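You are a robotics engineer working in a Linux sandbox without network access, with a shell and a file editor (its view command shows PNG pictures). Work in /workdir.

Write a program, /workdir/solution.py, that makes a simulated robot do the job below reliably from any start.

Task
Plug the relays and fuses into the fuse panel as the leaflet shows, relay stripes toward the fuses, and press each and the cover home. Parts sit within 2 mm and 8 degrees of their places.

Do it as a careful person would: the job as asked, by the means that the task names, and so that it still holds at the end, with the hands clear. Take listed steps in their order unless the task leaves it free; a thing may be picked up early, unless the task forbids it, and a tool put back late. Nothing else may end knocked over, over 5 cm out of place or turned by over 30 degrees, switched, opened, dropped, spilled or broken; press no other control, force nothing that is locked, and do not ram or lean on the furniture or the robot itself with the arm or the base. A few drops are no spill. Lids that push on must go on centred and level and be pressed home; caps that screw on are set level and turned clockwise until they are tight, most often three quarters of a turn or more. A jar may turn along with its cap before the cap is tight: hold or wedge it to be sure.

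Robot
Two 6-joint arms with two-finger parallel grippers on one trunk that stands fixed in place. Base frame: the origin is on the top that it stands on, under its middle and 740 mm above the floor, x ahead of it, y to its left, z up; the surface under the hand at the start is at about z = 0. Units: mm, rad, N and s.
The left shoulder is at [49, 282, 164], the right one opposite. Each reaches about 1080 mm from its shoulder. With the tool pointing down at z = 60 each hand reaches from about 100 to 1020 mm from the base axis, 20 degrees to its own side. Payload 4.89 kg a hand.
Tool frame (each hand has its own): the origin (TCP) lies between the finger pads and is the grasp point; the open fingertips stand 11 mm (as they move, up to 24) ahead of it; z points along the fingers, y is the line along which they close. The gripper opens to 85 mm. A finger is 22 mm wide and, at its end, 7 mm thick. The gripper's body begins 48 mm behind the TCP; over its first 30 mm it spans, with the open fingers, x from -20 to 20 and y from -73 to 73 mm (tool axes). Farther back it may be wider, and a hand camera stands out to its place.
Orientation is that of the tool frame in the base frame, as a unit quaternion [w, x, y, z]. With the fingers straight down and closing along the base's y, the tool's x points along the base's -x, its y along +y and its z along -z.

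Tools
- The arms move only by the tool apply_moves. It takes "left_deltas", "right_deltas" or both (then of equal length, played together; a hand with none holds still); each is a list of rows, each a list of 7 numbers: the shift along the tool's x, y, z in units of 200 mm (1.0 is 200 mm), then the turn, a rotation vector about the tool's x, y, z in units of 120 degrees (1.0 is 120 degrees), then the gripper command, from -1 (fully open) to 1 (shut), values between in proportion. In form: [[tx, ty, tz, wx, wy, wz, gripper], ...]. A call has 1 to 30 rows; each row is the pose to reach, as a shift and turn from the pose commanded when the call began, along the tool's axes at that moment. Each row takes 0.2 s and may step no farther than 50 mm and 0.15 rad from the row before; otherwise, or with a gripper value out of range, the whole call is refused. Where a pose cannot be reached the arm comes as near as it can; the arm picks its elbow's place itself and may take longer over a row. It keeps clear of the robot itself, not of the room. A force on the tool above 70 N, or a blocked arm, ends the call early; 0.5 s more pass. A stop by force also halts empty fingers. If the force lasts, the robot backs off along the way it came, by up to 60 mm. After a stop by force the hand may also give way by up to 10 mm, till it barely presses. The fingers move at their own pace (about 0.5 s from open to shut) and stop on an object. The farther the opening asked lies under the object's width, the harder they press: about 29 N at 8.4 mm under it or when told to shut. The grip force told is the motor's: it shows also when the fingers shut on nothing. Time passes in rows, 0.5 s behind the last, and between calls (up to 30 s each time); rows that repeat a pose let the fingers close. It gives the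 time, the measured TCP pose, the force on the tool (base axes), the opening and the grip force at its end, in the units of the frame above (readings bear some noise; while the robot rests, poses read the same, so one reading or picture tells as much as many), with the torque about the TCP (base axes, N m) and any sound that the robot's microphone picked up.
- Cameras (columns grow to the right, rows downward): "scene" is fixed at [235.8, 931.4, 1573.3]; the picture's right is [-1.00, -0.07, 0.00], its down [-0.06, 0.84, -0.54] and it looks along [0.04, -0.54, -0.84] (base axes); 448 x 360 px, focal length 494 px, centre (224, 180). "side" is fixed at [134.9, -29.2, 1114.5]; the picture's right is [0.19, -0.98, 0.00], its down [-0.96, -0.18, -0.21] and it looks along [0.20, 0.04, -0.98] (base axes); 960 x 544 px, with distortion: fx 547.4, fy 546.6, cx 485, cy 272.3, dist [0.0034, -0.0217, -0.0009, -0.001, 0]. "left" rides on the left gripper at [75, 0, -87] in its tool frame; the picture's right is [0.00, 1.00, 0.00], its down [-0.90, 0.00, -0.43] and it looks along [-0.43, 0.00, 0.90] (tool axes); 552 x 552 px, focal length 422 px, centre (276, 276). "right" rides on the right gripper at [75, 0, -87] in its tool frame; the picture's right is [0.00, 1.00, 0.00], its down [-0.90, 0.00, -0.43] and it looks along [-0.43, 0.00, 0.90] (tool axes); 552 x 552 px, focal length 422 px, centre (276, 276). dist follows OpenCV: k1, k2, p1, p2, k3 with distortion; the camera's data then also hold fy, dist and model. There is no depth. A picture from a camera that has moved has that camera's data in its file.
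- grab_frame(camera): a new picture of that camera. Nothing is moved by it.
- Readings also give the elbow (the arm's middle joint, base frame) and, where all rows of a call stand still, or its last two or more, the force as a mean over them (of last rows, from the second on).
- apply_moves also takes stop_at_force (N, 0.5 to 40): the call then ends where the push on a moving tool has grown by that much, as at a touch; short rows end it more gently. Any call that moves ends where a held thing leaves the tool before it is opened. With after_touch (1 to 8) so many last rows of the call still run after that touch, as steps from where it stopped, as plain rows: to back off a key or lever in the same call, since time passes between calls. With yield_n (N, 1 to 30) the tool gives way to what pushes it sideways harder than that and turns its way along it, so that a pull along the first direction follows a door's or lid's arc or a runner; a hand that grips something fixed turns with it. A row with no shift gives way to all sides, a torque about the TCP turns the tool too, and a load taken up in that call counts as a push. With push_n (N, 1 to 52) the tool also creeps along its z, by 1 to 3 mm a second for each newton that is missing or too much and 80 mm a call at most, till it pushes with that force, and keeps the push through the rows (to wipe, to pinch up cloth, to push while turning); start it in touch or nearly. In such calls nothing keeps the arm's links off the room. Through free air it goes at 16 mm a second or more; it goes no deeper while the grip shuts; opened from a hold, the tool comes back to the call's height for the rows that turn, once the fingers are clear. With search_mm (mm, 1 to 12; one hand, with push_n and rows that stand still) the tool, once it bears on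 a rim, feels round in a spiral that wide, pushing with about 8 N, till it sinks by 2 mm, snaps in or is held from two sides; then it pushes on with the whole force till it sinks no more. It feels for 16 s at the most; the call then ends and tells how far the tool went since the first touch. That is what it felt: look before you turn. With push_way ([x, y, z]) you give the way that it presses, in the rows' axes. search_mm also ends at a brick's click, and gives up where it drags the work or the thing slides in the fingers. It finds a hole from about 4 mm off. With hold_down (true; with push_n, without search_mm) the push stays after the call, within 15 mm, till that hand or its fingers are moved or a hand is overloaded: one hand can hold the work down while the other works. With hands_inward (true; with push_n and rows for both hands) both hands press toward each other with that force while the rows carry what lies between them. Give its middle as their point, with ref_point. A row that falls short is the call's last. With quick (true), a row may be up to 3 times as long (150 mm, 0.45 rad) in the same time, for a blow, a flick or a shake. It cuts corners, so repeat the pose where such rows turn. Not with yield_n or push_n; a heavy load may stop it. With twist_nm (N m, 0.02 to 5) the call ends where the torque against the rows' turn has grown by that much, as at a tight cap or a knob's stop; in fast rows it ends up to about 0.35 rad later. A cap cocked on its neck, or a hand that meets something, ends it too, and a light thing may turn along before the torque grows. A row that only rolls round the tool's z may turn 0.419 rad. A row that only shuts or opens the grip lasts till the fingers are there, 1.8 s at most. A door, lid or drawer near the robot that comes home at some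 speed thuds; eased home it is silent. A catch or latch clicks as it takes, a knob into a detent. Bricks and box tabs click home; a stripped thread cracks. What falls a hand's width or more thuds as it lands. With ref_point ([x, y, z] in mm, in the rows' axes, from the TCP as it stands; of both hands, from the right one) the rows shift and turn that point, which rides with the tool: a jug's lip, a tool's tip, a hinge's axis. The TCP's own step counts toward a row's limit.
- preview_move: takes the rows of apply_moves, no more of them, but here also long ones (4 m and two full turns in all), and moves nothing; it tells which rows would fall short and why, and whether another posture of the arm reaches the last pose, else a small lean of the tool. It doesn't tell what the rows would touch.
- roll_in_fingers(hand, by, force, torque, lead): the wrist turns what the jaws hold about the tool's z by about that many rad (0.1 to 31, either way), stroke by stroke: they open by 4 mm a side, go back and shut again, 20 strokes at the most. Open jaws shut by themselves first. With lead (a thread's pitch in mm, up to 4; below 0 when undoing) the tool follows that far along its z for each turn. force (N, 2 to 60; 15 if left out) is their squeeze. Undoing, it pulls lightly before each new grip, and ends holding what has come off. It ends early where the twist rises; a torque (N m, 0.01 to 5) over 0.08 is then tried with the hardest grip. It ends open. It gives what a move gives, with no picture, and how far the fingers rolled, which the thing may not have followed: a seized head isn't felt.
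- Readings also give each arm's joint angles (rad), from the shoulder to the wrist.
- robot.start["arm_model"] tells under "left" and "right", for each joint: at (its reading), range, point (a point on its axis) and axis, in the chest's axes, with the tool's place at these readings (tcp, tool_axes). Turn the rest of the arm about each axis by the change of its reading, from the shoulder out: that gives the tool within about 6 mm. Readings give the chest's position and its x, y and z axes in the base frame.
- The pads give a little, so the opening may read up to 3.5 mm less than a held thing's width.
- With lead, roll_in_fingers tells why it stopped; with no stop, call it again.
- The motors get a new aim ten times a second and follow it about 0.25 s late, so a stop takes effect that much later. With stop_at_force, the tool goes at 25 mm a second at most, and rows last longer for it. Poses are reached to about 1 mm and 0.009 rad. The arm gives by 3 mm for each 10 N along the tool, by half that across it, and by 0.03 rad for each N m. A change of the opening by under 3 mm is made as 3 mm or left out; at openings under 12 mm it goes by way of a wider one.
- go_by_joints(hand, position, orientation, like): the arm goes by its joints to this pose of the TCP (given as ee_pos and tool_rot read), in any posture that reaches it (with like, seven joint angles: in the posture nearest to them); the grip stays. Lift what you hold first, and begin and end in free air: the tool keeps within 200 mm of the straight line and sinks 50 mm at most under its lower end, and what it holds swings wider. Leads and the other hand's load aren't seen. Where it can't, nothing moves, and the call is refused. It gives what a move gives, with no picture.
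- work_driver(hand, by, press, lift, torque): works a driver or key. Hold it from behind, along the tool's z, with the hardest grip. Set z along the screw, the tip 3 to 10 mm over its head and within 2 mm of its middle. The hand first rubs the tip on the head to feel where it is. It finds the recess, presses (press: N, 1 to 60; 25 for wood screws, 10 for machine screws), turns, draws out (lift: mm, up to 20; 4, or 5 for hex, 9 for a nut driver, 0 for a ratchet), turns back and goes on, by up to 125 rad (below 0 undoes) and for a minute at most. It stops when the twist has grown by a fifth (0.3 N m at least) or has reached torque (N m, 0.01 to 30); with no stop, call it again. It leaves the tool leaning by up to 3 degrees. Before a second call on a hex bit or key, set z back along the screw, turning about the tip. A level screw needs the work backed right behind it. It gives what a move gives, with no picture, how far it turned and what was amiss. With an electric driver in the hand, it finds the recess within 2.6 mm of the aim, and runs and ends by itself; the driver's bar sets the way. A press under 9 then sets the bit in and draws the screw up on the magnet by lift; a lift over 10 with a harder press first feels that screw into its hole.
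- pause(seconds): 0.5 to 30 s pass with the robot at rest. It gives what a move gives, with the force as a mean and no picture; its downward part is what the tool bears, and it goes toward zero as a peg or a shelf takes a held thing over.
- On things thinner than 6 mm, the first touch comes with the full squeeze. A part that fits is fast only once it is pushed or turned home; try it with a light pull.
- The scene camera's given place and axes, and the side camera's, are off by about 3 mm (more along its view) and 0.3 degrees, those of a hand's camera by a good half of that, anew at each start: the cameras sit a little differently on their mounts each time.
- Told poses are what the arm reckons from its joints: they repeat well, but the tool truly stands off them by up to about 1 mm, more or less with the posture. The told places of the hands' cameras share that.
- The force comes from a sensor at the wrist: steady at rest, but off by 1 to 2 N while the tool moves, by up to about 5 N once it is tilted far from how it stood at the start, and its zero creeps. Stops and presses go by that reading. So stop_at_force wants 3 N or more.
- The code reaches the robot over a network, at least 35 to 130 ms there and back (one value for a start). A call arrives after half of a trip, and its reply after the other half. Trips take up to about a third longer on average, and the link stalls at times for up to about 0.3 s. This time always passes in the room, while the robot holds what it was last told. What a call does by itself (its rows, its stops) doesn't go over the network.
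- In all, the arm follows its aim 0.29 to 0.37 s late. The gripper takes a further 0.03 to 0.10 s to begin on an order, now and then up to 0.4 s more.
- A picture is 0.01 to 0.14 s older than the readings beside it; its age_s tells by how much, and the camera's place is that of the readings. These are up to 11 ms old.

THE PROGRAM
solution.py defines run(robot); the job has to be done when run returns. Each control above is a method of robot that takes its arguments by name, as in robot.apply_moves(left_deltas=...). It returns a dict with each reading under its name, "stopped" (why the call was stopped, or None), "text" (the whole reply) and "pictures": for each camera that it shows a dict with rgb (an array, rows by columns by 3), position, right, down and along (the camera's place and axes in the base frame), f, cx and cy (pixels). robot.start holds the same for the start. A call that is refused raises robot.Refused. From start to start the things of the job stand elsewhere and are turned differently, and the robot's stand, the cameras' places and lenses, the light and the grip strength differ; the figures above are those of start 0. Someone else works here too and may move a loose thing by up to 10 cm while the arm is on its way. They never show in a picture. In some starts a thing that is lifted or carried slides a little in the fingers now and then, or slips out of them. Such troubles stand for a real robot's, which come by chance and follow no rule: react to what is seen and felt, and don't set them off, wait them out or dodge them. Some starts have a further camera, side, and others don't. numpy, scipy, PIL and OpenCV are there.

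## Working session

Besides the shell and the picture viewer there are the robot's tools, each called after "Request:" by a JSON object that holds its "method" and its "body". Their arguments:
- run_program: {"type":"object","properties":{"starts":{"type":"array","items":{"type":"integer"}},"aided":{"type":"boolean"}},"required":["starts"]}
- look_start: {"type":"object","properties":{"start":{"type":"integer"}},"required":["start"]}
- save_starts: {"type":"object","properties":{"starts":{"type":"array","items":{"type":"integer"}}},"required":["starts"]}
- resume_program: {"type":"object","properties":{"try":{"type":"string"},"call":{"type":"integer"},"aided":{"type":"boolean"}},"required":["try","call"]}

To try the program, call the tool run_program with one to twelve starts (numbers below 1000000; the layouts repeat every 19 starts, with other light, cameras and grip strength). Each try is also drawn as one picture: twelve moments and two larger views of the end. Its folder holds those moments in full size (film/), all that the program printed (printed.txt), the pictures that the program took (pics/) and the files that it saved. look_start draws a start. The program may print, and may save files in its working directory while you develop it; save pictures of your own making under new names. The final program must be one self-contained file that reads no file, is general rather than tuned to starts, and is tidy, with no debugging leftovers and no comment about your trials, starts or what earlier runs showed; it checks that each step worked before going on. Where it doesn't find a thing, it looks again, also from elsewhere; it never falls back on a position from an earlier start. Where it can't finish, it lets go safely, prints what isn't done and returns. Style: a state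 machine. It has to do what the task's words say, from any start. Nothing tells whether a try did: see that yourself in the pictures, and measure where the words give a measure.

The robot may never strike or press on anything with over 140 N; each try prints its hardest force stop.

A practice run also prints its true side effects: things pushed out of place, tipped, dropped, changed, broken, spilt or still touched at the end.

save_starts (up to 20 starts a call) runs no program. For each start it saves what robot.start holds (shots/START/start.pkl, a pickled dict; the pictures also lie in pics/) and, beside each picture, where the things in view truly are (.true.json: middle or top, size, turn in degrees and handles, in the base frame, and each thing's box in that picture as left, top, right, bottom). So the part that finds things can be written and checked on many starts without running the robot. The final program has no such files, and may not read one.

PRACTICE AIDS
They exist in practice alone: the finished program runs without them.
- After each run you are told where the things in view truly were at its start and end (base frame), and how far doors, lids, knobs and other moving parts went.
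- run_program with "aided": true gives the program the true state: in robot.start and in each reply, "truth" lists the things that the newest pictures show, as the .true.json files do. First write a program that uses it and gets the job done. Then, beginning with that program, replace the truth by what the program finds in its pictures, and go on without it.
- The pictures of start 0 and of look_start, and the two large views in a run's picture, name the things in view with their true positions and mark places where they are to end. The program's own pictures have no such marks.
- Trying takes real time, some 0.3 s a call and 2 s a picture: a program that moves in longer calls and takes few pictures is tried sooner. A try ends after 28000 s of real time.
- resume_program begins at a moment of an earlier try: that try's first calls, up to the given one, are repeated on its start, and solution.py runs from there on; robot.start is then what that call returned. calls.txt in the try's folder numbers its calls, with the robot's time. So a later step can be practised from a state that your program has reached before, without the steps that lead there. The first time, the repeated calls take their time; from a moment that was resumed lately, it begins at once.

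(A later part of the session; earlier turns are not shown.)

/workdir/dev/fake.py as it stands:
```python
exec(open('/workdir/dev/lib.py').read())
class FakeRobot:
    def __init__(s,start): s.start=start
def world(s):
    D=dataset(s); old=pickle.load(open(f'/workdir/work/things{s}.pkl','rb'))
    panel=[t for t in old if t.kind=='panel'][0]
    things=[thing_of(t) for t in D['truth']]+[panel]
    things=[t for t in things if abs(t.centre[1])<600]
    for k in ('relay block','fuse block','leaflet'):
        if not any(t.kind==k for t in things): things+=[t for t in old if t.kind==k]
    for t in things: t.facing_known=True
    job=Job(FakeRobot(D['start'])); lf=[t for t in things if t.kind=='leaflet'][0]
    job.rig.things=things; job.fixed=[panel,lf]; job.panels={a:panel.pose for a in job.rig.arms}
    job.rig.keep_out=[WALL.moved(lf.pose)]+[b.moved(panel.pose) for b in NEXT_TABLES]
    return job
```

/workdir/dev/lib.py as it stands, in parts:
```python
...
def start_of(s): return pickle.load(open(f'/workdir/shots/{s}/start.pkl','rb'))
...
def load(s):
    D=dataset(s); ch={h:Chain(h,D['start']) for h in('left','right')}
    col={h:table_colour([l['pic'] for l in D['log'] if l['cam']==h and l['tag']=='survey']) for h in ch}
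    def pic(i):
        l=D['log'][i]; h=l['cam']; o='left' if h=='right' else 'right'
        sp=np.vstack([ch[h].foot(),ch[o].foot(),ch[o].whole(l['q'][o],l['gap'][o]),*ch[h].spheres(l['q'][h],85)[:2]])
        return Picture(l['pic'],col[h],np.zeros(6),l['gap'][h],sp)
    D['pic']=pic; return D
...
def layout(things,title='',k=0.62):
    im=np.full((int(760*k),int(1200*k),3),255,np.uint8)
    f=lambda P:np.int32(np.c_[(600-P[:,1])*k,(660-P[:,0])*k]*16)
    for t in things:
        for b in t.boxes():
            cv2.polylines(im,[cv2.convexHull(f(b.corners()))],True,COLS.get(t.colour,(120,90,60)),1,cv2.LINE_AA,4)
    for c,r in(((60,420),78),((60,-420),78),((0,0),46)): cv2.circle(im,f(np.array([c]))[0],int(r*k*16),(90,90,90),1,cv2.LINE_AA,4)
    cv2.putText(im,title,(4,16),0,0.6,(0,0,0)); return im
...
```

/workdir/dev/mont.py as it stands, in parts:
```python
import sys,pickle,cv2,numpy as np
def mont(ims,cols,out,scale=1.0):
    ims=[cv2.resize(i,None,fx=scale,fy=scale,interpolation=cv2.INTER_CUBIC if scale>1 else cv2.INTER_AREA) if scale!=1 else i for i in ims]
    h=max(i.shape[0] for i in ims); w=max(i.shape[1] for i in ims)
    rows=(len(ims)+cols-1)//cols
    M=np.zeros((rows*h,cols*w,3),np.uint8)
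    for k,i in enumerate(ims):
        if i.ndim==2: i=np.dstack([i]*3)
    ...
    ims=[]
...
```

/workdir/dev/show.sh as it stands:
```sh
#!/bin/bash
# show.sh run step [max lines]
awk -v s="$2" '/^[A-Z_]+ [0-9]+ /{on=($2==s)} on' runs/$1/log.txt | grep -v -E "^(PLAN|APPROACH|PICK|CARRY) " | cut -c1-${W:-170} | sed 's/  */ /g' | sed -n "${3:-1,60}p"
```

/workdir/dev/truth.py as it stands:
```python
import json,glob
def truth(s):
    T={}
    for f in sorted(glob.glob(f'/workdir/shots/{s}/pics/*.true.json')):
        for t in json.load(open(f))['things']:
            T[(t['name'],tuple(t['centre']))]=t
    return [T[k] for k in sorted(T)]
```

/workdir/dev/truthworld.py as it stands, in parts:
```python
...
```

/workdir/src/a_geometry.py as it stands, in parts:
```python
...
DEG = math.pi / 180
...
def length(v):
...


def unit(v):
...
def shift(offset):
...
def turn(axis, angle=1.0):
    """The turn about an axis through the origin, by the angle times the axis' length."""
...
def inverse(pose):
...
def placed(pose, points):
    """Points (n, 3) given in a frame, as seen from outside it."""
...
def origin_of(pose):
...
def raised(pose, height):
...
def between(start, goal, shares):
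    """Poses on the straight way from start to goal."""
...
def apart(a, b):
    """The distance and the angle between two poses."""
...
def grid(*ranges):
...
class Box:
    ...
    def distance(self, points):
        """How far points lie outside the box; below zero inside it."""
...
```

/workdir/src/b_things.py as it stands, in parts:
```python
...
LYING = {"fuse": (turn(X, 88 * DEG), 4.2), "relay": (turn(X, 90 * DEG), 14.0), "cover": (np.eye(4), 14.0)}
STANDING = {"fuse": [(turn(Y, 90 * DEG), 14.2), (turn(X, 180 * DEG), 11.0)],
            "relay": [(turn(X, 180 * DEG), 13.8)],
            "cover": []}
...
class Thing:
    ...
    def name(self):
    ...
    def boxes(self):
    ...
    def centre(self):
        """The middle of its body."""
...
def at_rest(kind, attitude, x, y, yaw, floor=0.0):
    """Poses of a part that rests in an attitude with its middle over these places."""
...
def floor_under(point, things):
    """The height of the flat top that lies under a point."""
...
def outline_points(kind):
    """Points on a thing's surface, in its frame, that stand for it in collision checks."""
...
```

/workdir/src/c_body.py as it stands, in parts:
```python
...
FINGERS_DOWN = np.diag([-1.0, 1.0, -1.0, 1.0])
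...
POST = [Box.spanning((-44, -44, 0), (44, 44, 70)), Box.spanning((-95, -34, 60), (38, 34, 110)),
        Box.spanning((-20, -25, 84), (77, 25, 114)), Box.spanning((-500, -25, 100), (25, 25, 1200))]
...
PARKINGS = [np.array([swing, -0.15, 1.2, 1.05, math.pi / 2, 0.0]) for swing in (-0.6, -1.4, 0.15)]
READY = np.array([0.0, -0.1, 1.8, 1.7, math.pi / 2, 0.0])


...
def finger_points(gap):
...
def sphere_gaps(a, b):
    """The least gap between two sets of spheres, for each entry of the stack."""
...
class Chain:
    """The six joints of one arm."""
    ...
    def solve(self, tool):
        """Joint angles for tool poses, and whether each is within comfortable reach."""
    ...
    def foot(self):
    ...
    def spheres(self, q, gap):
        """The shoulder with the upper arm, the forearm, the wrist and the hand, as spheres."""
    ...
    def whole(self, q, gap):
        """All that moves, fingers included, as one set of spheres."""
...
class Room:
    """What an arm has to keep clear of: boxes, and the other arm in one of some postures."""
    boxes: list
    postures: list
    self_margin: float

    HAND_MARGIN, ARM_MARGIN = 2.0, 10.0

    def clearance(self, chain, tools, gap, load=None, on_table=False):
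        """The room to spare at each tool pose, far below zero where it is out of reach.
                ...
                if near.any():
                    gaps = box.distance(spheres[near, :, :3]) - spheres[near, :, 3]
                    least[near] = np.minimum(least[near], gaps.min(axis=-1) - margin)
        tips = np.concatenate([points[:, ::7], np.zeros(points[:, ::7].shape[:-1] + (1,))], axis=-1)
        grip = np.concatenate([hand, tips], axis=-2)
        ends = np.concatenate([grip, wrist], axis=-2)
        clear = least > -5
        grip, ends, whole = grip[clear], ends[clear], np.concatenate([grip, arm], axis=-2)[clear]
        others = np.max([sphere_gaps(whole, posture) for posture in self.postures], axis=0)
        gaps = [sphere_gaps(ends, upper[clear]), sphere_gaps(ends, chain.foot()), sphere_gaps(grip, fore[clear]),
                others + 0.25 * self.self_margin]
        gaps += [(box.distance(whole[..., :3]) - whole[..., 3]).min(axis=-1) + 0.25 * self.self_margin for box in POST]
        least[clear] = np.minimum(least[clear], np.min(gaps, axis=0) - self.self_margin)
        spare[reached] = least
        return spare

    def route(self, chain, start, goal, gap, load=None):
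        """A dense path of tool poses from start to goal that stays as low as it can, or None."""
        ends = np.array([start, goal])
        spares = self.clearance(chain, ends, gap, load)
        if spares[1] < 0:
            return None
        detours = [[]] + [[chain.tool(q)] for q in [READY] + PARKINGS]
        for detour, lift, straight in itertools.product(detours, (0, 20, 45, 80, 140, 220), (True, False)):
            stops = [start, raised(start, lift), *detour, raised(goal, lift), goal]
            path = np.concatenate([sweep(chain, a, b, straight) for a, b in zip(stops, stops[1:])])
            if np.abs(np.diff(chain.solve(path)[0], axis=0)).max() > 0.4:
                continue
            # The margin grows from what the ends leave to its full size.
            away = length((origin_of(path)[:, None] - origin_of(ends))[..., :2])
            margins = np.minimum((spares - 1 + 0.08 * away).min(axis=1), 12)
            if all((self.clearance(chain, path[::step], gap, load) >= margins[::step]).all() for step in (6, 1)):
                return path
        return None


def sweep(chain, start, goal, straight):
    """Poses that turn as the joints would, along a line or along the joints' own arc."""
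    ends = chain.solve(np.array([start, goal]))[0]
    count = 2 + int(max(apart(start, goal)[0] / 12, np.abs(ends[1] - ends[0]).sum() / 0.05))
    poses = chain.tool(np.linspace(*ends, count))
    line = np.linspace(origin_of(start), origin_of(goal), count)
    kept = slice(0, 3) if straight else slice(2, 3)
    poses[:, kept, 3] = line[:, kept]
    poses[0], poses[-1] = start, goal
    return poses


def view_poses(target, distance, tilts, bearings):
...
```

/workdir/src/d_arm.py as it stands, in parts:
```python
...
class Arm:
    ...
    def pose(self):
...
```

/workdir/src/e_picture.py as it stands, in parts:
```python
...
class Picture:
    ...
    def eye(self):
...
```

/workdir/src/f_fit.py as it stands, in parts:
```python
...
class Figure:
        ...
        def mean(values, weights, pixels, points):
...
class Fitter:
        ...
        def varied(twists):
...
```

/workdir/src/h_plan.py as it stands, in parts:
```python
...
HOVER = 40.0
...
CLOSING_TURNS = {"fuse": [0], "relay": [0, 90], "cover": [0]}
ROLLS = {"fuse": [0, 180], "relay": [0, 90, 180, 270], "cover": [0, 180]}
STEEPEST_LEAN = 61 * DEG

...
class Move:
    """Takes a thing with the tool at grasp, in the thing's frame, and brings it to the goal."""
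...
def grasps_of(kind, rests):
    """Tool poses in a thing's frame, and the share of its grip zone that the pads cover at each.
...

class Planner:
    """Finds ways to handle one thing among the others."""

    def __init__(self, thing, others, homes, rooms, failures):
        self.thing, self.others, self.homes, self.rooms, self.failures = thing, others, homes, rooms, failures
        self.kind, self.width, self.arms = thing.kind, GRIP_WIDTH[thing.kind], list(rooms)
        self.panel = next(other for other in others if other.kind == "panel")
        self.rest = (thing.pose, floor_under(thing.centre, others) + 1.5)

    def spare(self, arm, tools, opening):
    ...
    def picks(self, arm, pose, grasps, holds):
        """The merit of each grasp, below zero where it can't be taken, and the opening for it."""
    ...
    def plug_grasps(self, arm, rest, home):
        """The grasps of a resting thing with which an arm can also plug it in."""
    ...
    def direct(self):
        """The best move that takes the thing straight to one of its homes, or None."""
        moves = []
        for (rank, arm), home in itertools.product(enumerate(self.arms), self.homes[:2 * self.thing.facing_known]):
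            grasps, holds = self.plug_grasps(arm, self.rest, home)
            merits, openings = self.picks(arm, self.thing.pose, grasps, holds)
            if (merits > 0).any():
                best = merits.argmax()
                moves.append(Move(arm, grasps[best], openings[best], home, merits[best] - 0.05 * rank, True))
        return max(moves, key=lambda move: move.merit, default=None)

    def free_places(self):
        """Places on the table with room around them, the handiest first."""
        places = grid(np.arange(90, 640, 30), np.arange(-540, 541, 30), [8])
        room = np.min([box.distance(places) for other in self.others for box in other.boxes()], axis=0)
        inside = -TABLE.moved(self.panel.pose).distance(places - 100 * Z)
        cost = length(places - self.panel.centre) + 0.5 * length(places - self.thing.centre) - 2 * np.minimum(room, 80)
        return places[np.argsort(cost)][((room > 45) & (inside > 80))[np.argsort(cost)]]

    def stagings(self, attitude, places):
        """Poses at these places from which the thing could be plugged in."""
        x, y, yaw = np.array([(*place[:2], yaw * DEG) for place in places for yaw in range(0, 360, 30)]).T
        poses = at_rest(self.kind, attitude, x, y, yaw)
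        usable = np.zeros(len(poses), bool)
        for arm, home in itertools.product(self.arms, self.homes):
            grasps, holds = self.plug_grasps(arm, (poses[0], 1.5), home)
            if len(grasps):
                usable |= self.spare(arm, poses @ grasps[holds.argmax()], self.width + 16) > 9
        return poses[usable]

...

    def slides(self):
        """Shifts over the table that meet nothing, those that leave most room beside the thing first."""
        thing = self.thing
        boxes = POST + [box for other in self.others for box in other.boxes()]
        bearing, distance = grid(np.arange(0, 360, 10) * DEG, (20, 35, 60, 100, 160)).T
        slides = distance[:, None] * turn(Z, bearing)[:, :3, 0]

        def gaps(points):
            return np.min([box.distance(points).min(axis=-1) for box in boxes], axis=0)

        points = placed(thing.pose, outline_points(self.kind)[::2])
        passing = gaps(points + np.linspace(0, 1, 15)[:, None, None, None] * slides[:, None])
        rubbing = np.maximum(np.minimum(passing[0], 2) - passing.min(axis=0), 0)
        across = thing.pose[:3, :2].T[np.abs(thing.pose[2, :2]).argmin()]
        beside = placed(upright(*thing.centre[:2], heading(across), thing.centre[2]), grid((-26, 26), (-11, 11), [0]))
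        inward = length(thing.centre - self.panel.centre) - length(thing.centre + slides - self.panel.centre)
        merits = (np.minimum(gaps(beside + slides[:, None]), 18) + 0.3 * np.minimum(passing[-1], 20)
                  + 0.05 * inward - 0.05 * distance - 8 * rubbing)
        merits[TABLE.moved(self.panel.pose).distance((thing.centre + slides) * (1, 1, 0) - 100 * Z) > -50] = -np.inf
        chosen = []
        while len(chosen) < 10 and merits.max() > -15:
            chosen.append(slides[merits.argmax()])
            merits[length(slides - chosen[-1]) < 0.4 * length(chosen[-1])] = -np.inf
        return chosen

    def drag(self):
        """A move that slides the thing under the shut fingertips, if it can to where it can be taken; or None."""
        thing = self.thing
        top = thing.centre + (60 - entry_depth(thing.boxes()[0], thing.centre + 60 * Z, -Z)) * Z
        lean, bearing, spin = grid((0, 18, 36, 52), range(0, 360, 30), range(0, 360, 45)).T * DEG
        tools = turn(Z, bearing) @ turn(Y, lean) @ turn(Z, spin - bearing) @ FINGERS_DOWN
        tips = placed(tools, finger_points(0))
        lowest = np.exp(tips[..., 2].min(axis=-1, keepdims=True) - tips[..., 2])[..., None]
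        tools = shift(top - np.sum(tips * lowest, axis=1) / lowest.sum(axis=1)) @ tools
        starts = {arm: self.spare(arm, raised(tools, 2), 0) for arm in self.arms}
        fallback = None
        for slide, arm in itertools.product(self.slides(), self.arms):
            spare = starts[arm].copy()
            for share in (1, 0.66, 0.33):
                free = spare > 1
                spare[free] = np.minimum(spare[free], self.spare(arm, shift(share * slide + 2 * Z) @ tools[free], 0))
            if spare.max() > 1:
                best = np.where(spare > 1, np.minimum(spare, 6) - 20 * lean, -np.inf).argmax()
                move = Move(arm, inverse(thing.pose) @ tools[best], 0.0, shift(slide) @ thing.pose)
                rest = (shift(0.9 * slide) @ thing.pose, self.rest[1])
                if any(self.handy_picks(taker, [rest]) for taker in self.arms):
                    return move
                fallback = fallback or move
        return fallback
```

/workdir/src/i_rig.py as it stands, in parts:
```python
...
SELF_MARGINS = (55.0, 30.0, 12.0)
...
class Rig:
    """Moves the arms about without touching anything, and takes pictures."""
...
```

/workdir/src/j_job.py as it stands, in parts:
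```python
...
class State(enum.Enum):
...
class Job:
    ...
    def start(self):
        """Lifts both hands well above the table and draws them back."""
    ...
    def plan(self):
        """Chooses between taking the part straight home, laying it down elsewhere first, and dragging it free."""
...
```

```bash
cd /workdir; python3 - <<'E'
import re
p='src/h_plan.py'; s=open(p).read()
s=s.replace('''ROLLS = {"fuse": [0, 180], "relay": [0, 90, 180, 270], "cover": [0, 180]}
''','''# The attitudes in which a thing may be laid down to be taken anew.
LAID_DOWN = {kind: [(LYING[kind][0] @ turn(Z, roll * DEG), LYING[kind][1]) for roll in rolls]
             for kind, rolls in (("fuse", [0, 180]), ("relay", [0, 90, 180, 270]), ("cover", [0]))}
LAID_DOWN["relay"].append(ON_ITS_PINS)
''')
s=s.replace('''class Planner:
''','''def varied(grasps, merits, count):
    """The numbers of the best grasps, no two of them of nearly the same attitude."""
    chosen, merits = [], merits.copy()
    while len(chosen) < count and (merits > 0).any():
        chosen.append(merits.argmax())
        merits[apart(grasps[chosen[-1]], grasps)[1] < 0.25] = -1
    return chosen


class Planner:
''')
old=s[s.index('    def stagings('):s.index('    def slides(')]
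new='''    def final_grasps(self, attitude):
        """A few arms and grasps that would plug the thing in from this attitude."""
        found = []
        for arm, home in itertools.product(self.arms, self.homes):
            grasps, holds = self.plug_grasps(arm, (at_rest(self.kind, attitude, 0, 0, 0), 1.5), home)
            found += [(arm, grasps[index]) for index in varied(grasps, holds, 4)]
        return found

    def handy_picks(self, arm, rests):
        """A few good moves of different attitude that only take the thing up."""
        grasps, holds = grasps_of(self.kind, rests)
        grasps, holds = grasps[holds > 0.25], holds[holds > 0.25]
        merits, openings = self.picks(arm, rests[0][0], grasps, holds - 0.5 * (1 + (rests[0][0] @ grasps)[:, 2, 2]))
        return [Move(arm, grasps[index], openings[index], None, merits[index]) for index in varied(grasps, merits, 6)]

    def fetch(self):
        """A move that lays the thing down where it can be taken for plugging in, or None."""
        places = self.free_places()
        for attitude in sorted(LAID_DOWN[self.kind], key=lambda attitude: -attitude[0][2, :3] @ self.thing.pose[2, :3]):
            rests = [self.rest, (at_rest(self.kind, attitude, 0, 0, 0), 1.5)]
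            moves = sorted((move for arm in self.arms for move in self.handy_picks(arm, rests)),
                           key=lambda move: -move.merit)
            finals = self.final_grasps(attitude) if moves else []
            for first in range(0, len(places) if finals else 0, 40):
                x, y, yaw = np.array([(*place[:2], yaw * DEG) for place in places[first:first + 40]
                                      for yaw in range(0, 360, 30)]).T
                goals, usable = at_rest(self.kind, attitude, x, y, yaw), np.zeros(len(x), bool)
                for arm, grasp in finals:
                    usable[~usable] = self.spare(arm, goals[~usable] @ grasp, self.width + 16) > 9
                for move in moves:
                    free = goals[usable][self.spare(move.arm, goals[usable] @ move.grasp, self.width + 16) > 6]
                    if len(free):
                        # The hand should not have to swing far with its load.
                        joints = move.arm.chain.solve(np.array([self.thing.pose, *free]) @ move.grasp)[0]
                        move.goal = free[np.argmin(np.abs(joints[1:] - joints[0]).sum(axis=-1)
                                                   + np.linspace(0, 2, len(free)))]
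                        return move
        return None

'''
s=s.replace(old,new)
old=s[s.index('        fallback = None\n'):]
new='''        moves = []
        for slide, arm in itertools.product(self.slides(), self.arms):
            spare = starts[arm].copy()
            for share in (1, 0.66, 0.33):
                free = spare > 1
                spare[free] = np.minimum(spare[free], self.spare(arm, shift(share * slide + 2 * Z) @ tools[free], 0))
            if spare.max() > 1:
                best = np.where(spare > 1, np.minimum(spare, 6) - 20 * lean, -np.inf).argmax()
                move = Move(arm, inverse(thing.pose) @ tools[best], 0.0, shift(slide) @ thing.pose)
                rest = (shift(0.9 * slide) @ thing.pose, self.rest[1])
                if any(self.handy_picks(taker, [rest]) for taker in self.arms):
                    return move
                moves.append(move)
        return min(moves, key=lambda move: length(origin_of(move.goal) - self.panel.centre), default=None)


'''
s=s.replace(old,new)
open(p,'w').write(s)
p='src/b_things.py'; s=open(p).read()
s=s.replace('''STANDING = {"fuse": [(turn(Y, 90 * DEG), 14.2), (turn(X, 180 * DEG), 11.0)],
            "relay": [(turn(X, 180 * DEG), 13.8)],''','''ON_ITS_PINS = (np.eye(4), 24.8)
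STANDING = {"fuse": [(turn(Y, 90 * DEG), 14.2), (turn(X, 180 * DEG), 11.0)],
            "relay": [(turn(X, 180 * DEG), 13.8), ON_ITS_PINS],''')
open(p,'w').write(s)
E
cat >> dev/fake.py <<'E'
def simulate(job,most=6,routes=True):
    out=[]
    for n in range(most):
        t0=time.time(); WAY.clear(); st=job.plan(); m=job.move; dt=time.time()-t0
        if st is not State.APPROACH: return out+['NONE'],False
        tool=job.part.pose@m.grasp; tag=('i' if m.plugs_in else 'F' if m.opening else 'D')+m.arm.name[0]+'%.0f'%(np.arccos(min(1,-tool[2,2]))/DEG)+('' if WAY['m']==55 else '/%d'%WAY['m'])
        if m.opening and not m.plugs_in and m.goal[2,2]>0.9: tag+='up'
        if routes:
            arm=m.arm; arm.opening=85; ok=False
            for margin,q in itertools.product(SELF_MARGINS,PARKINGS):
                arm.aim=arm.chain.tool(PARKINGS[0])
                if job.rig.route(arm,raised(tool,HOVER),q,margin) is not None: ok=True; break
            if not ok: out.append(tag+'!go'); job.failures.append((arm,tool)); continue
            if m.opening:
                arm.aim=raised(tool,HOVER); arm.opening=0; arm.reply=dict(arm.reply); arm.reply[arm.name+'_finger_gap']=28
                al=job.rig.things; job.rig.things=job.others; load=placed(inverse(m.grasp),outline_points(job.part.kind)); path=None
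                for margin,q in itertools.product(SELF_MARGINS,PARKINGS):
                    path=job.rig.route(arm,raised(m.goal@m.grasp,HOVER),q,margin,load)
                    if path is not None: break
                job.rig.things=al; arm.reply[arm.name+'_finger_gap']=85
                if path is None: out.append(tag+'!carry'); job.failures.append((arm,m.goal@m.grasp)); continue
                if path[:,2,3].max()>150: tag+='^%d'%path[:,2,3].max()
        out.append(tag+('(%.0fs)'%dt if dt>15 else ''))
        if m.plugs_in: job.part.pose=m.goal; return out,True
        job.part.pose=m.goal if m.opening else between(job.part.pose,m.goal,0.9)
    return out,False
WAY={}
_room=Rig.room
def _r(s,arm,margin,*a,**k):
    if a: WAY['m']=margin
    return _room(s,arm,margin,*a,**k)
Rig.room=_r
E
cat > dev/evalplan.py <<'E'
exec(open('/workdir/dev/fake.py').read())
for s in eval(sys.argv[1]):
    job=world(s); t0=time.time(); out=[]
    while job.steps:
        k,c,_=job.steps[0]; loose=[t for t in job.rig.things if (t.kind,t.colour)==(k,c) and t not in job.fixed]
        job.part=loose[0]; where=job.part.centre[:2].round(); seq,ok=simulate(job)
        out.append('+'.join(seq)+('' if ok else f'[FAIL {job.part.name} {where}]'))
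        job.part.pose=job.home(job.rig.arms[0]); job.fixed.append(job.part); job.steps=job.steps[1:]; job.failures=[]
    print(s,'%.0fs'%(time.time()-t0),*out,flush=True)
E
(OMP_NUM_THREADS=1 python3 dev/evalplan.py "(8,0,1,2,3,4)" > /tmp/p1.txt 2>&1 &) ; OMP_NUM_THREADS=1 python3 dev/evalplan.py "(5,6,9,10,12,13,18)"; sleep 20; cat /tmp/p1.txt
```

```text
5 53s Fl25+il60 Fr0/30^294+Fl30up+il10 Fl30+il60^294 Fr30/30up+il10 Fl30up+il10 Fr12+il53 Fl2+il48 ir38 Fl2+il58 Fr7+ir48 Fr2+ir53^177 Dl36/30!go+Dl36/30!go+Dl18/12+Dl18/30+Fr2/30+il53 Fr2+ir48 il0^537
6 36s Fl0+ir55 Fl30up+il10 Dl0+il55^294 Fl30up+il10 Fr30up+il10 Fr2+il53 Fl2^294+ir53 ir38^294 Fr3+il58 Fl13/30+ir48/30 Fr2+ir53 Fr3+il53 il43 Fl25up+il0^294
9 11s Fl0+ir30 il60 ir55 il45 il50 Fl2+il53 ir33 il28 ir53 ir53 ir28 Fl2+ir48 ir43 Fl40up+il0
10 17s ir30 Fl15+ir30^294 Fl10+il55 Fl35+ir30^294 Fl20+il50 ir53 ir53 il43 ir48 Dl0+Fl14+il38 ir43 Fl2+il43 Fl3+il48 il0
12 32s Fl0+ir30 Fl0+il60 il35 Fl0+il60^177 Fr35/30+Fl5+il60^294 Fl2+ir53^294 Fl2+il53^177 Fl2+ir53 Fl22^294+ir43 Fl2+ir58 Dr36+Fr37+ir58 Fl2/30^537+ir48^294 Dl18/30+Fl27/30^537+il48 ir0/30
13 11s Fl5+ir30^294 il60 il60 ir30 il10 ir48 ir28 il38^171 Fl3+il48 il33 ir28 il43 il38 il0
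18 14s ir30 il58 Fl0+il50 ir30 Fl25+il50 Fr27^207+il38 ir28 il43 Fr12+il28 ir48 Fl2+ir28 Fr7+ir48 ir43 il0
8 51s il60/30 Fr30/30+Fl0+il60^294 il45 Fl30up+il10 il50/12!go+Fr50/12!go+Fl40/12!go+Fr40/12!go+Fl35/12up!go+Fr35/12up!go[FAIL white relay [ 95. -18.]] Fl3+il43 Fr2+ir43 Fr2+ir48^294 Fr2+il53^294 Fl8+il53 Dl18+il48 Fl13^537+ir38 Fr22+ir58 il0
0 15s ir30 il40 Fl0+il50 Dl0+ir30 ir30 ir48 il53 ir53 ir58 Fl2+ir28 ir38 Fl2+ir48 Dl18+Fr2+il48 il0
1 19s Dl36/30+Fr20^294+ir30 Dl36+il45 Dl0+Fl0+il45 il55 ir50 il38 Fl2+ir38 il33 il53 ir53 Fr32+ir28 il48 ir43^294 il0
2 16s ir30 il50 il45 Fl0+ir30 ir40 ir43 il38 ir53 Fl2+il28^537 Fr3+ir48 Dl0+Fl2+il53 ir48 Dl52/30+Fr37/30^294+Fl2+ir48^235 il0
3 27s Fr0+ir30^294 ir30 ir30 Fr45/30^294+Fl60up+il10 Fl0+ir50 il43 Fr2+ir53 il43 Dl52/30+ir53/30 ir38^294 Fl2+ir53 Fr2+ir48 ir48^294 il0
4 22s il50 Fl10+il60 ir30 Fl30^210+ir60 Fl0^294+ir60 Fl2+il53 ir53 Fl17/30+ir53 Dr36/30+Dr52!go+Dr52!go+Dr36/30+Dr36/30+Dr36/30[FAIL green fuse [ 181. -459.]] Fl12+il58^294 Fr3+ir53 ir43 ir48 il0
```

```bash
cd /workdir; ls dev; cat > /tmp/a.py <<'E'
exec(open('/workdir/dev/fake.py').read())
mont([layout(world(s).rig.things,str(s),0.6) for s in (4,5,6,12)],2,'work/m.png',1)
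E
python3 /tmp/a.py
```

```text
base0.py
collect.py
e1.py
e2.py
e3.py
e4.py
e5.py
e6.py
e7.py
evalclose.py
evalhand.py
evalplan.py
evalsurvey.py
exp0.py
fake.py
geo.py
kin0.py
lib.py
mont.py
pics.py
prev.py
show.sh
trace.py
truth.py
truthworld.py
```

View /workdir/work/m.png

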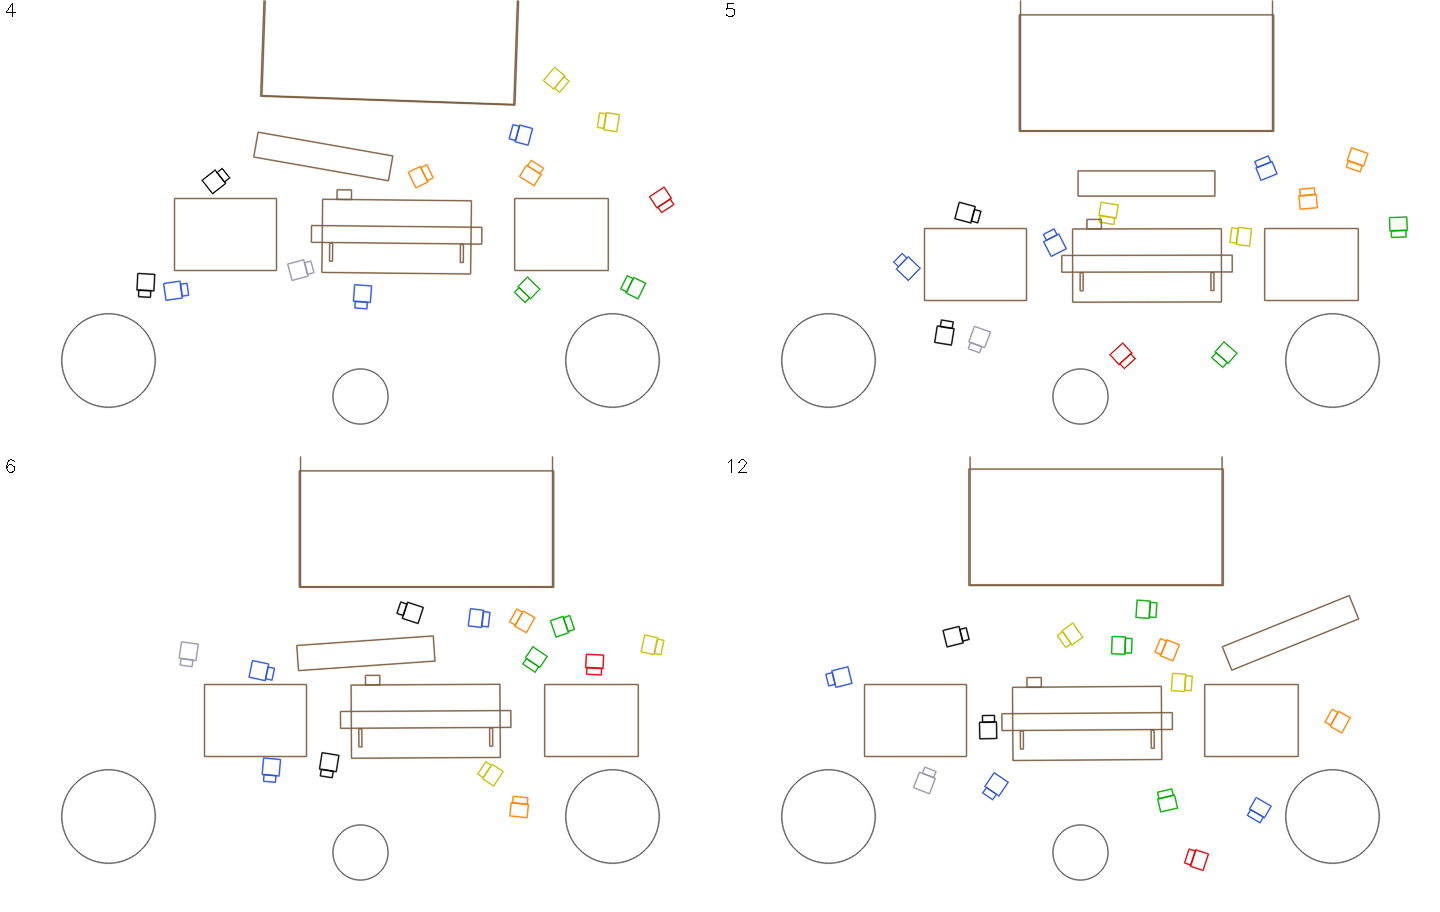

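```bash
cd /workdir; grep -h -E "FAILED|short" runs/01[345]_*/log.txt | cut -c1-260; sed -n 1,60p dev/prev.py; grep -l "preview" dev/*.py; ls runs/012_start7; head -c 1500 runs/012_start7/printed.txt
```

```text
    go FAILED left [255.5  16.7  91. ] at [164.4 245.1 203.4]
import pickle
def run(robot):
    arms=[Arm(robot,n) for n in('left','right')]
    rng=np.random.default_rng(1); out=[]
    for a in arms: a.line(raised(a.aim,120))
    for a,o in (arms,arms[::-1]):
        room=lambda b:Room(POST,np.vstack([b.chain.foot(),b.chain.whole(b.joints,85)]))
        o.follow(room(a).route(o.chain,o.aim,o.chain.tool(PARKINGS[1]),85))
        a.follow(room(o).route(a.chain,a.aim,shift((330,a.chain.side*200,330))@FINGERS_DOWN,85))
        n=0
        while n<220:
            p=np.array([rng.uniform(-30,380),rng.uniform(-560,560),rng.uniform(30,130)])
            b=rng.uniform(0,6.3)
            goal=shift(p)@turn(np.array([math.cos(b),math.sin(b),0]),rng.uniform(0,1.05))@turn(Z,rng.uniform(-3.1,3.1))@FINGERS_DOWN
            c=room(o).clearance(a.chain,goal[None],85,on_table=True)[0]
            if not -35<c<30 or (c>14 and rng.random()<0.5): continue
            path=sweep(a.chain,a.aim,goal,False)
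            if not a.chain.solve(path)[1].all(): continue
            path=path[np.round((len(path)-1)*np.linspace(0.05,1,24)**0.6).astype(int)]
            st=inverse(a.aim)@path
            rows=np.hstack([origin_of(st)/200,turn_vector(st)/(120*DEG),-np.ones((len(st),1))])
            try: r=robot.preview_move(**{a.name+'_deltas':rows.tolist()})
            except robot.Refused as e: print(e); continue
            out.append(dict(h=a.name,path=path,text=r['text'],oq=o.joints)); n+=1
    pickle.dump(out,open('prev.pkl','wb'))
dev/e5.py
dev/prev.py
calls.txt
film
film.png
pics
prev.pkl
printed.txt
solution.py
```

```bash
cd /workdir; cat > /tmp/a.py <<'E'
exec(open('/workdir/dev/lib.py').read())
import re
from collections import Counter
P=pickle.load(open('runs/012_start7/prev.pkl','rb')); st=start_of(7); ch={h:Chain(h,st) for h in('left','right')}
print(Counter(re.sub(r'[\d.]+','#',p['text'])[:230] for p in P).most_common(6))
rows=[]
for p in P:
    c=ch[p['h']]; o=ch['left' if p['h']=='right' else 'right']; path=p['path']; q=c.solve(path)[0]
    up,fo,wr,ha=c.spheres(q,85); pts=placed(path,finger_points(85))[:,::7]; tips=np.concatenate([pts,0*pts[...,:1]],-1)
    grip=np.concatenate([ha,tips],-2); ends=np.concatenate([grip,wr],-2); whole=np.concatenate([grip,up,fo,wr],-2)
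    g=[sphere_gaps(ends,up).min(),sphere_gaps(ends,c.foot()).min(),sphere_gaps(grip,fo).min(),sphere_gaps(whole,o.foot()).min(),sphere_gaps(whole,o.whole(p['oq'],85)).min(),min((b.distance(whole[...,:3])-whole[...,3]).min() for b in POST)]
    rows.append(g+['short' in p['text'] and 'itself' in p['text'] or 'clear' in p['text'] ])
R=np.array(rows,float)
for k,n in enumerate(['upper','own foot','fore','other foot','other arm','post']):
    oth=np.delete(R[:,:6],k,1).min(1)>np.maximum(R[:,k]+15,50); print(n,end=': ')
    for a,b in((-50,0),(0,10),(10,20),(20,30),(30,45),(45,60)):
        m=oth&(R[:,k]>=a)&(R[:,k]<b); print(f'[{a},{b}) {int(R[m,6].sum())}/{m.sum()}',end='  ')
    print()
E
python3 /tmp/a.py
```

```text
[('every row is in reach', 241), ("left hand would fall short: row # (row #: the arm would meet the robot's body; short by # mm and # rad; another posture of the arm reaches the last pose)", 4), ('left hand would fall short: row #, #, #, #, #, #, # (row #: joint # at its end (# is at the shoulder); short by # mm and # rad; another posture of the arm reaches the last pose)', 4), ("right hand would fall short: row # (row #: the arm would meet the robot's body; short by # mm and # rad; another posture of the arm reaches the last pose)", 4), ('right hand would fall short: row #, #, #, #, #, #, #, # (row #: joint # at its end (# is at the shoulder); short by # mm and # rad; another posture of the arm reaches the last pose)', 4), ("left hand would fall short: row # (row #: the arm would meet the robot's body; short by # mm and # rad; no clear posture reaches the last pose from here; it does with the tool turned by [-#, #, #] rad about the base axes)", 3)]
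upper: [-50,0) 2/2  [0,10) 2/4  [10,20) 2/2  [20,30) 3/7  [30,45) 0/3  [45,60) 0/1  
own foot: [-50,0) 0/0  [0,10) 1/1  [10,20) 0/0  [20,30) 0/0  [30,45) 0/1  [45,60) 0/0  
fore: [-50,0) 0/0  [0,10) 0/0  [10,20) 0/2  [20,30) 0/6  [30,45) 0/2  [45,60) 0/1  
other foot: [-50,0) 0/0  [0,10) 0/0  [10,20) 0/0  [20,30) 0/0  [30,45) 0/0  [45,60) 0/0  
other arm: [-50,0) 2/2  [0,10) 0/1  [10,20) 1/3  [20,30) 0/5  [30,45) 0/7  [45,60) 0/0  
post: [-50,0) 16/58  [0,10) 0/30  [10,20) 0/22  [20,30) 0/16  [30,45) 0/20  [45,60) 0/3  
```

```bash
cd /workdir; python3 - <<'E'
p='src/c_body.py'; s=open(p).read()
old=s[s.index('        others = np.max([sphere_gaps(whole'):s.index('def sweep(')]
new='''        others = np.max([sphere_gaps(whole, posture) for posture in self.postures], axis=0)
        gaps = [sphere_gaps(ends, upper[clear]), sphere_gaps(ends, chain.foot()), sphere_gaps(grip, fore[clear]),
                others + 0.25 * self.self_margin]
        posts = [(box.distance(whole[..., :3]) - whole[..., 3]).min(axis=-1) - 0.4 * self.self_margin for box in POST]
        least[clear] = np.min([least[clear], *posts, np.min(gaps, axis=0) - self.self_margin], axis=0)
        spare[reached] = least
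        return spare

    def route(self, chain, start, goal, gap, load=None):
        """A dense path of tool poses from start to goal that stays as low as it can, or None."""
        ends = np.array([start, goal])
        spares = self.clearance(chain, ends, gap, load)
        if spares[1] < 0:
            return None

        def leg(*choices):
            """The first free path through one of these lists of stops."""
            for stops, straight in itertools.product(choices, (True, False)):
                path = np.concatenate([sweep(chain, a, b, straight) for a, b in zip(stops, stops[1:])])
                # The margin grows from what the ends leave to its full size.
                away = length((origin_of(path)[:, None] - origin_of(ends))[..., :2])
                margins = np.minimum((spares - 1 + 0.08 * away).min(axis=1), 12)
                if (all((self.clearance(chain, path[::step], gap, load) >= margins[::step]).all() for step in (8, 1))
                        and np.abs(np.diff(chain.solve(path)[0], axis=0)).max() < 0.4):
                    return list(path)
            return []

        for lift in (0, 20, 45, 80, 140, 220, 350):
            path = leg([start, raised(start, lift), raised(goal, lift), goal])
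            if path:
                return np.array(path)
            stops = waypoints(chain, ends, min(ends[:, 2, 3].min(), 250) + lift)
            for stop in stops[self.clearance(chain, stops, gap, load) > 15][:6 * (lift > 20)]:
                there = leg([start, raised(start, max(stop[2, 3] - start[2, 3], 0)), stop], [start, stop])
                back = there and leg([stop, raised(goal, max(stop[2, 3] - goal[2, 3], 0)), goal], [stop, goal])
                if back:
                    return np.array(there + back)
        return None


def waypoints(chain, ends, height):
    """Poses with the fingers down in the open middle of the table, those nearest to the way first."""
    joints = chain.solve(ends)[0]
    stops = shift(grid((200, 300, 400, 500), chain.side * np.array([-60, 60, 180, 300]), [height])) @ FINGERS_DOWN
    stops = stops @ turn(Z, chain.side * (joints[:, 5].mean() - chain.solve(stops)[0][:, 5]))
    return stops[np.argsort(length(chain.solve(stops)[0][:, None] - joints).sum(axis=1))]


'''
s=s.replace(old,new).replace('READY = np.array([0.0, -0.1, 1.8, 1.7, math.pi / 2, 0.0])\n','')
open(p,'w').write(s)
E
grep -n READY src/*.py; (OMP_NUM_THREADS=1 python3 dev/evalplan.py "(8,0,1,2,3,4)" > /tmp/p1.txt 2>&1 &) ; OMP_NUM_THREADS=1 python3 dev/evalplan.py "(5,6,9,10,12,13,18)"; sleep 20; cat /tmp/p1.txt
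```

```text
5 43s Fl25+il60 Fr0+il60 Fl30+il50 Fr30/30up+il10 Fl30up+il10 Fr12+ir53 Fl2+il48 ir43 Fl2+il33 Fr7+ir48 Fr2+ir53^177 Dl36+Fl42/30+il48 Fr2+ir48 il0
6 31s Fl0+il40 Fl5+il60 Dl0+il50 Fl30up+il10 Fr30up+il10 il43 Fl2+il53 il43 il28 Fl23/30+ir48/30 Fl2+ir53 ir48 il43 Fl25up+il0
9 11s Fl0+il45 il60 ir55 il45 il50 Fl2+il53 ir33 il28 ir53 ir53 ir28 Fl2+ir48 ir43 il15^206
10 16s ir30 Fl15+ir30 Fl10+il50 Fl35+ir30 Fl20+il55 ir53 ir53 il43 ir48 Dl0+Fl14+il33 ir43 Fl2+ir48 Fl3+il48 il0
12 27s Fl0+ir30 Fl0+il60 il30 Fl0+il60 Fr60+il60 Fl2+il53 il48 il43 Fr2+il43 Fl2+ir58 Fl52/30+il43 Fl2+il48 Dl18/30+Fl32/30+il48 ir0
13 14s ir40 il60 il60 ir30 il10 il38 ir28 il43^173 Fl3+il48 il33 ir28 il43 il38 il0
18 9s ir30 il58 ir30 ir30 Fl25+ir55 Fr27+ir53 ir28 il43 Fl2+il28 ir48 ir28 Fr7+ir48 ir43 il0
8 34s il60/30 Fr35/30+Fl0+il45 il40 Fl30up+il10 Fl45/30!go+Fr45/30!go+Fl45/30+il60 ir33 Fr2+il43 Fr2+il53^177 ir53 Fl2+ir48 Dl0+il48 Fl13+il48 Fr22+ir48 il0
0 16s ir30 il40 Fl0+il50 Dl0+ir30 ir30 ir38 il53 ir53 ir58 il38 ir38 Fl2+ir48 Dl18+Fl2+il48 il0
1 18s Dr52+ir30 Dl36+il45 Dl0+Fl0+il45 il55 ir50 il38 Fl2+il38 il33 il53 ir53 Fr32+ir28 il48 ir48 il0
2 15s ir30 ir30 il45 Fl0+ir30 ir40 il33 il38 ir53 Fl2+il28 Fr2+il48 Dl0+Fl2+il53 ir48 Dl52/30+Fr37/30+il43 il0
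3 23s Fr0+ir30 ir30 ir30 Fl45+il60 Fl0+ir45 il43 Fl2+il48 il43 Dl52+Fl17+il33 ir38 Fl2+ir53 Fr2+ir48 ir48 il0
4 18s il50 Fl10+il50 ir30 Fl30+ir60 Fl0+il60 Fl2+il53 ir53 Fl17/30+il53 Dl52/30+Fr37/30+il28 Fl12+il53 Fr3+il43 ir43 ir48 il0
```

```bash
cd /workdir; cat > dev/evaldrop.py <<'E'
exec(open('/workdir/dev/fake.py').read())
import copy
base={s:world(s) for s in (0,1,2,3,4,5,6,8,9,10,12,13,18)}
def case(seed):
    rng=np.random.default_rng(seed); s=rng.choice(list(base)); job=copy.deepcopy(base[s]); n=rng.integers(0,14)
    for i in range(n+1):
        k,c,_=job.steps[0]; job.part=[t for t in job.rig.things if (t.kind,t.colour)==(k,c) and t not in job.fixed][0]
        if i<n: job.part.pose=job.home(job.rig.arms[0]); job.fixed.append(job.part); job.steps=job.steps[1:]
    while True:
        xy=job.fixed[0].centre[:2]+rng.normal(0,1,2)*(130,230); atts=LAID_DOWN[k][:4]*2+STANDING[k]; a=rng.integers(len(atts))
        fl=floor_under(np.r_[xy,0],job.others); job.part.pose=at_rest(k,atts[a],*xy,rng.uniform(0,6.3),fl)
        pts=placed(job.part.pose,outline_points(k))
        if min(b.distance(pts).min() for b in POST+[b for t in job.others for b in t.boxes()])>-0.5 and min(length(pts[:,:2]-(60,y)).min() for y in(420,-420))>76 and xy[0]<job.fixed[1].pose[0,3] and abs(xy[1])<560: break
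    return job,f'{seed} L{s} n{n} {job.part.name} {xy.round()} fl{fl:.0f} att{a}'
if __name__=='__main__':
  good=0; seeds=eval(sys.argv[1])
  for seed in seeds:
    job,txt=case(seed); t0=time.time(); seq,ok=simulate(job,8); good+=ok
    if not ok or len(seq)>3 or time.time()-t0>25 or any('^' in x and int(x.split('^')[1][:3])>250 for x in seq): print(txt,'+'.join(seq),'' if ok else 'FAIL','%.0fs'%(time.time()-t0),flush=True)
  print(good,'of',len(seeds))
E
(OMP_NUM_THREADS=1 timeout 550 python3 dev/evaldrop.py "range(0,90)" > /tmp/p1.txt 2>&1 &) ; OMP_NUM_THREADS=1 timeout 550 python3 dev/evaldrop.py "range(100,190)"; sleep 20; cat /tmp/p1.txt
```

```text
117 L1 n12 blue fuse [ 484. -270.] fl0 att4 Dl0+Dl0+Dl0+Dl0+Dl0+Dl0+Dl0+Dl0 FAIL 98s
121 L3 n8 green fuse [242. -52.] fl0 att5 Dl0+Dl0+Dl0+Dl0+Dl0+Dl0+Dl0+Dl0 FAIL 11s
124 L13 n10 orange fuse [446. -95.] fl0 att4 Dl0(16s)+Dl0(16s)+Dl0+Dl0+Dl0(15s)+Dl0+Dl0+Dl0(15s) FAIL 119s
125 L5 n11 red fuse [-134. -156.] fl0 att4 Dl36+Dl18+Dl18+Dl18+Dl18+Dl18+Dl18+Dl18 FAIL 33s
129 L8 n5 yellow fuse [  -5. -137.] fl0 att5 Dl18+Dl18+Dl18+Dl18+Dl18+Dl18+Dl18+Dl18 FAIL 8s
131 L6 n9 orange fuse [ 381. -249.] fl0 att5 Dl0+Dl0+Dl0+Dl0+Dl0+Dl0+Dl0+Dl0 FAIL 12s
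135 L6 n7 green fuse [  95. -236.] fl0 att5 Dl0+Dl0+Dl0+Dl0+Dl18+Dl18+Dl18+Dl18 FAIL 8s
136 L18 n1 black relay [158. 365.] fl0 att3 Dr52/30+Fr45/30+Fr0+ir45  10s
143 L18 n5 yellow fuse [547.  54.] fl0 att4 Dl0+Dl0+Dl0+Dl0+Dl0+Dl0+Dl0+Dl0 FAIL 101s
1 L6 n7 green fuse [326. -33.] fl28 att4 Dl0+Dl0+Dl0+Dl0+Dl0+Dl0+Dl0+Dl0 FAIL 98s
3 L12 n1 black relay [-117.   85.] fl0 att8 Fl30^413+il45  8s
9 L5 n12 blue fuse [ 250. -492.] fl0 att4 Dl52+Dl52+Dl52+Dl52+Dl52+Dl52+Dl52+Dl52 FAIL 15s
13 L13 n12 blue fuse [-33. 361.] fl0 att5 Dl52/12+Dl36/12!go+Dl36/12!go+Dl52/12+Dr52/30+Dl36/30+Dr36+Dl36 FAIL 7s
19 L8 n5 yellow fuse [348.  36.] fl0 att5 Dl0+Dl0+Dl0+Dl0+Dl0+Dl0+Dl0+Dl0 FAIL 13s
26 L13 n6 yellow fuse [311. 124.] fl26 att4 Dl0+Dl0+Dl0+Dl0+Dl0+Dl0+Dl0+Dl0 FAIL 96s
37 L2 n9 orange fuse [397. 283.] fl0 att5 Dl0+Dl0+Dl0+Dl0+Dl0+Dl0+Dl0+Dl0 FAIL 13s
39 L18 n7 green fuse [ 197. -297.] fl0 att4 Dl18+Dl18+Dl0+Dl0+Dl0+Dl0+Dl0+Dl0 FAIL 84s
45 L18 n8 green fuse [399. 164.] fl26 att4 Dl0+Dl0+Dl0+Dl0+Dl0+Dl0+Dl0+Dl0 FAIL 106s
```

```bash
cd /workdir; python3 - <<'E'
p='src/h_plan.py'; s=open(p).read()
s=s.replace('''        chosen = []
        while len(chosen) < 10''','''        if self.kind == "fuse" and abs(thing.pose[2, 1]) < 0.3:
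            # A fuse that stands on an edge is to be tipped over.
            merits[(np.abs(unit(slides) @ thing.pose[:3, 1]) < 0.7) | (distance > 60)] = -np.inf
        chosen = []
        while len(chosen) < 10''')
open(p,'w').write(s)
E
dev/show.sh 015_start3 3 1,70 | cut -c1-150
```

```text
LOCATE 3 ('relay', 'blue') #223 t490 r248
 examine pic 46 [358.1 17.6 13.8] z [ -0. 0. -10.] ev 0.43 False
 examine pic 47 [353.1 8. 4.8] z [ 0. -4. -9.] ev 0.39 False
 examine pic 48 [358.7 -4.7 9.8] z [ 0. -6. -8.] ev 0.33 False
 examine pic 49 [341.2 -14.3 17. ] z [ 7. 1. -7.] ev 0.41 False
LOCATE 3 ('relay', 'blue') #233 t519 r267
 examine pic 50 [295.3 -99.2 39.8] z [ -0. 0. -10.] ev 0.44 False
 examine pic 51 [300.2 -95.6 8.6] z [ 0. -0. -10.] ev 0.57 False
 examine pic 52 [304.1 -96.3 8.6] z [ 0. -0. -10.] ev 0.58 False
 examine pic 53 [299.8 -96.4 8.6] z [ -0. -0. -10.] ev 0.57 False
SURVEY 3 #243 t551 r288
 stock 18 [('relay block', 319, 174), ('fuse block', 320, -385), ('orange fuse', 495, -177), ('blue fuse', 492, -395), ('orange fuse', 456, -318), ('y
LOCATE 3 ('relay', 'blue') #274 t615 r324
 examine pic 68 [341.1 26.7 13.8] z [ 0. -0. -10.] ev 0.39 False
 examine pic 69 [351.4 33.8 13.8] z [ -0. -0. -10.] ev 0.52 False
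 examine pic 70 [351.2 33.8 13.8] z [ -0. -0. -10.] ev 0.60 False
 examine pic 71 [351.3 33.8 13.8] z [ -0. -0. -10.] ev 0.63 False
 move right fetch lean 45 open 44.0 merit 0.60 to [156.9 78. 14. ]
 refit pic 72 [ 1.3 -1.3 0. ] 0.2deg ev 0.34
LOCATE 3 ('relay', 'blue') #288 t674 r356
 examine pic 73 [354.8 37.3 5.3] z [ 1. 1. -10.] ev 0.54 False
 examine pic 74 [352.5 34. 13.8] z [ -0. -0. -10.] ev 0.45 False
 examine pic 75 [351. 33.8 13.8] z [ -0. 0. -10.] ev 0.51 False
 examine pic 76 [351.2 33.9 13.8] z [ 0. -0. -10.] ev 0.56 False
 move right fetch lean 45 open 44.0 merit 0.60 to [156.9 78. 14. ]
 refit pic 77 [ 1.5 -1.1 0. ] 0.2deg ev 0.34
LOCATE 3 ('relay', 'blue') #300 t716 r385
 examine pic 78 [354.1 37.4 6.4] z [ 0. 1. -10.] ev 0.52 False
 examine pic 79 [352.1 34.2 13.8] z [ 0. 0. -10.] ev 0.47 False
 examine pic 80 [351.6 33.8 14.3] z [ -0. -0. -10.] ev 0.56 False
 examine pic 81 [351.2 33.7 14.1] z [ -0. -0. -10.] ev 0.57 False
 move right fetch lean 47 open 44.0 merit 0.61 to [156.9 78. 14. ]
 refit pic 82 [ 0.7 -1.2 0. ] 0.9deg ev 0.33
LOCATE 3 ('relay', 'blue') #313 t760 r413
 examine pic 83 [347.1 24.3 13.8] z [ -0. 0. -10.] ev 0.42 False
 examine pic 84 [352.3 34. 13.8] z [ -0. 0. -10.] ev 0.45 False
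 examine pic 85 [351.4 33.8 13.8] z [ 0. -0. -10.] ev 0.55 False
 examine pic 86 [351.4 33.8 13.8] z [ -0. -0. -10.] ev 0.59 False
 move left drag lean 0 open 0.0 merit 0.00 to [381.7 51.3 -0. ]
 refit pic 87 [0.5 0.5 0. ] 0.4deg ev 0.81
DRAG 3 #326 t808 r449
 #327 l [351.5 33.9 61.9] F [-0.1 0.4 0.1] gap 0.0 5 stop 
 #328 l [351.6 33.8 61.9] F [-0.3 0.1 0.3] gap 0.0 3.5 stop 
LOCATE 3 ('relay', 'blue') #329 t812 r451
 examine pic 88 [352.1 35.4 12. ] z [ 1. 1. -10.] ev 0.63 False
 examine pic 89 [351.3 34. 13.8] z [ -0. -0. -10.] ev 0.53 False
 examine pic 90 [351.3 33.9 13.8] z [ -0. 0. -10.] ev 0.62 False
 examine pic 91 [351.4 33.8 13.8] z [ -0. -0. -10.] ev 0.65 False
 move right fetch lean 45 open 44.0 merit 0.60 to [156.9 78. 14. ]
 refit pic 92 [ 1. -1.1 0. ] 0.3deg ev 0.35
LOCATE 3 ('relay', 'blue') #342 t852 r477
 examine pic 93 [346.9 23.3 13.8] z [ -0. -0. -10.] ev 0.41 False
 examine pic 94 [335.2 9. 13.8] z [ -0. -0. -10.] ev 0.35 False
 examine pic 95 [327.7 -6.7 7.6] z [ 1. 0. -10.] ev 0.53 False
 examine pic 96 [326.5 -5.8 7.9] z [ 0. -0. -10.] ev 0.47 False
SURVEY 3 #351 t880 r497
 stock 17 [('relay block', 319, 173), ('fuse block', 320, -385), ('blue fuse', 492, -395), ('red fuse', 429, -409), ('orange fuse', 495, -177), ('yell
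LOCATE 3 ('relay', 'blue') #381 t942 r535
SURVEY 3 #381 t942 r535
 stock 18 [('relay block', 319, 174), ('fuse block', 320, -386), ('yellow fuse', 219, -274), ('red fuse', 429, -409), ('orange fuse', 456, -318), ('bl
LOCATE 3 ('relay', 'blue') #410 t1006 r574
 examine pic 125 [352.4 33.5 25.1] z [ 1. -1. -10.] ev 0.60 False
 examine pic 126 [351.8 33.5 12.2] z [ 0. -1. -10.] ev 0.65 False
 examine pic 127 [352.2 33.2 12.5] z [ 0. -1. -10.] ev 0.59 False
 examine pic 128 [352.5 33.5 13.8] z [ 0. 0. -10.] ev 0.52 False
 move left fetch lean 45 open 44.0 merit 0.56 to [503.1 312. 14. ]
 refit pic 129 [-1.1 -0.4 0. ] 1.0deg ev 0.36
LOCATE 3 ('relay', 'blue') #423 t1059 r601
 examine pic 130 [350.8 36.2 9.1] z [ -0. 1. -10.] ev 0.63 False
 examine pic 131 [351.3 33.8 13.8] z [ -0. -0. -10.] ev 0.56 False
```

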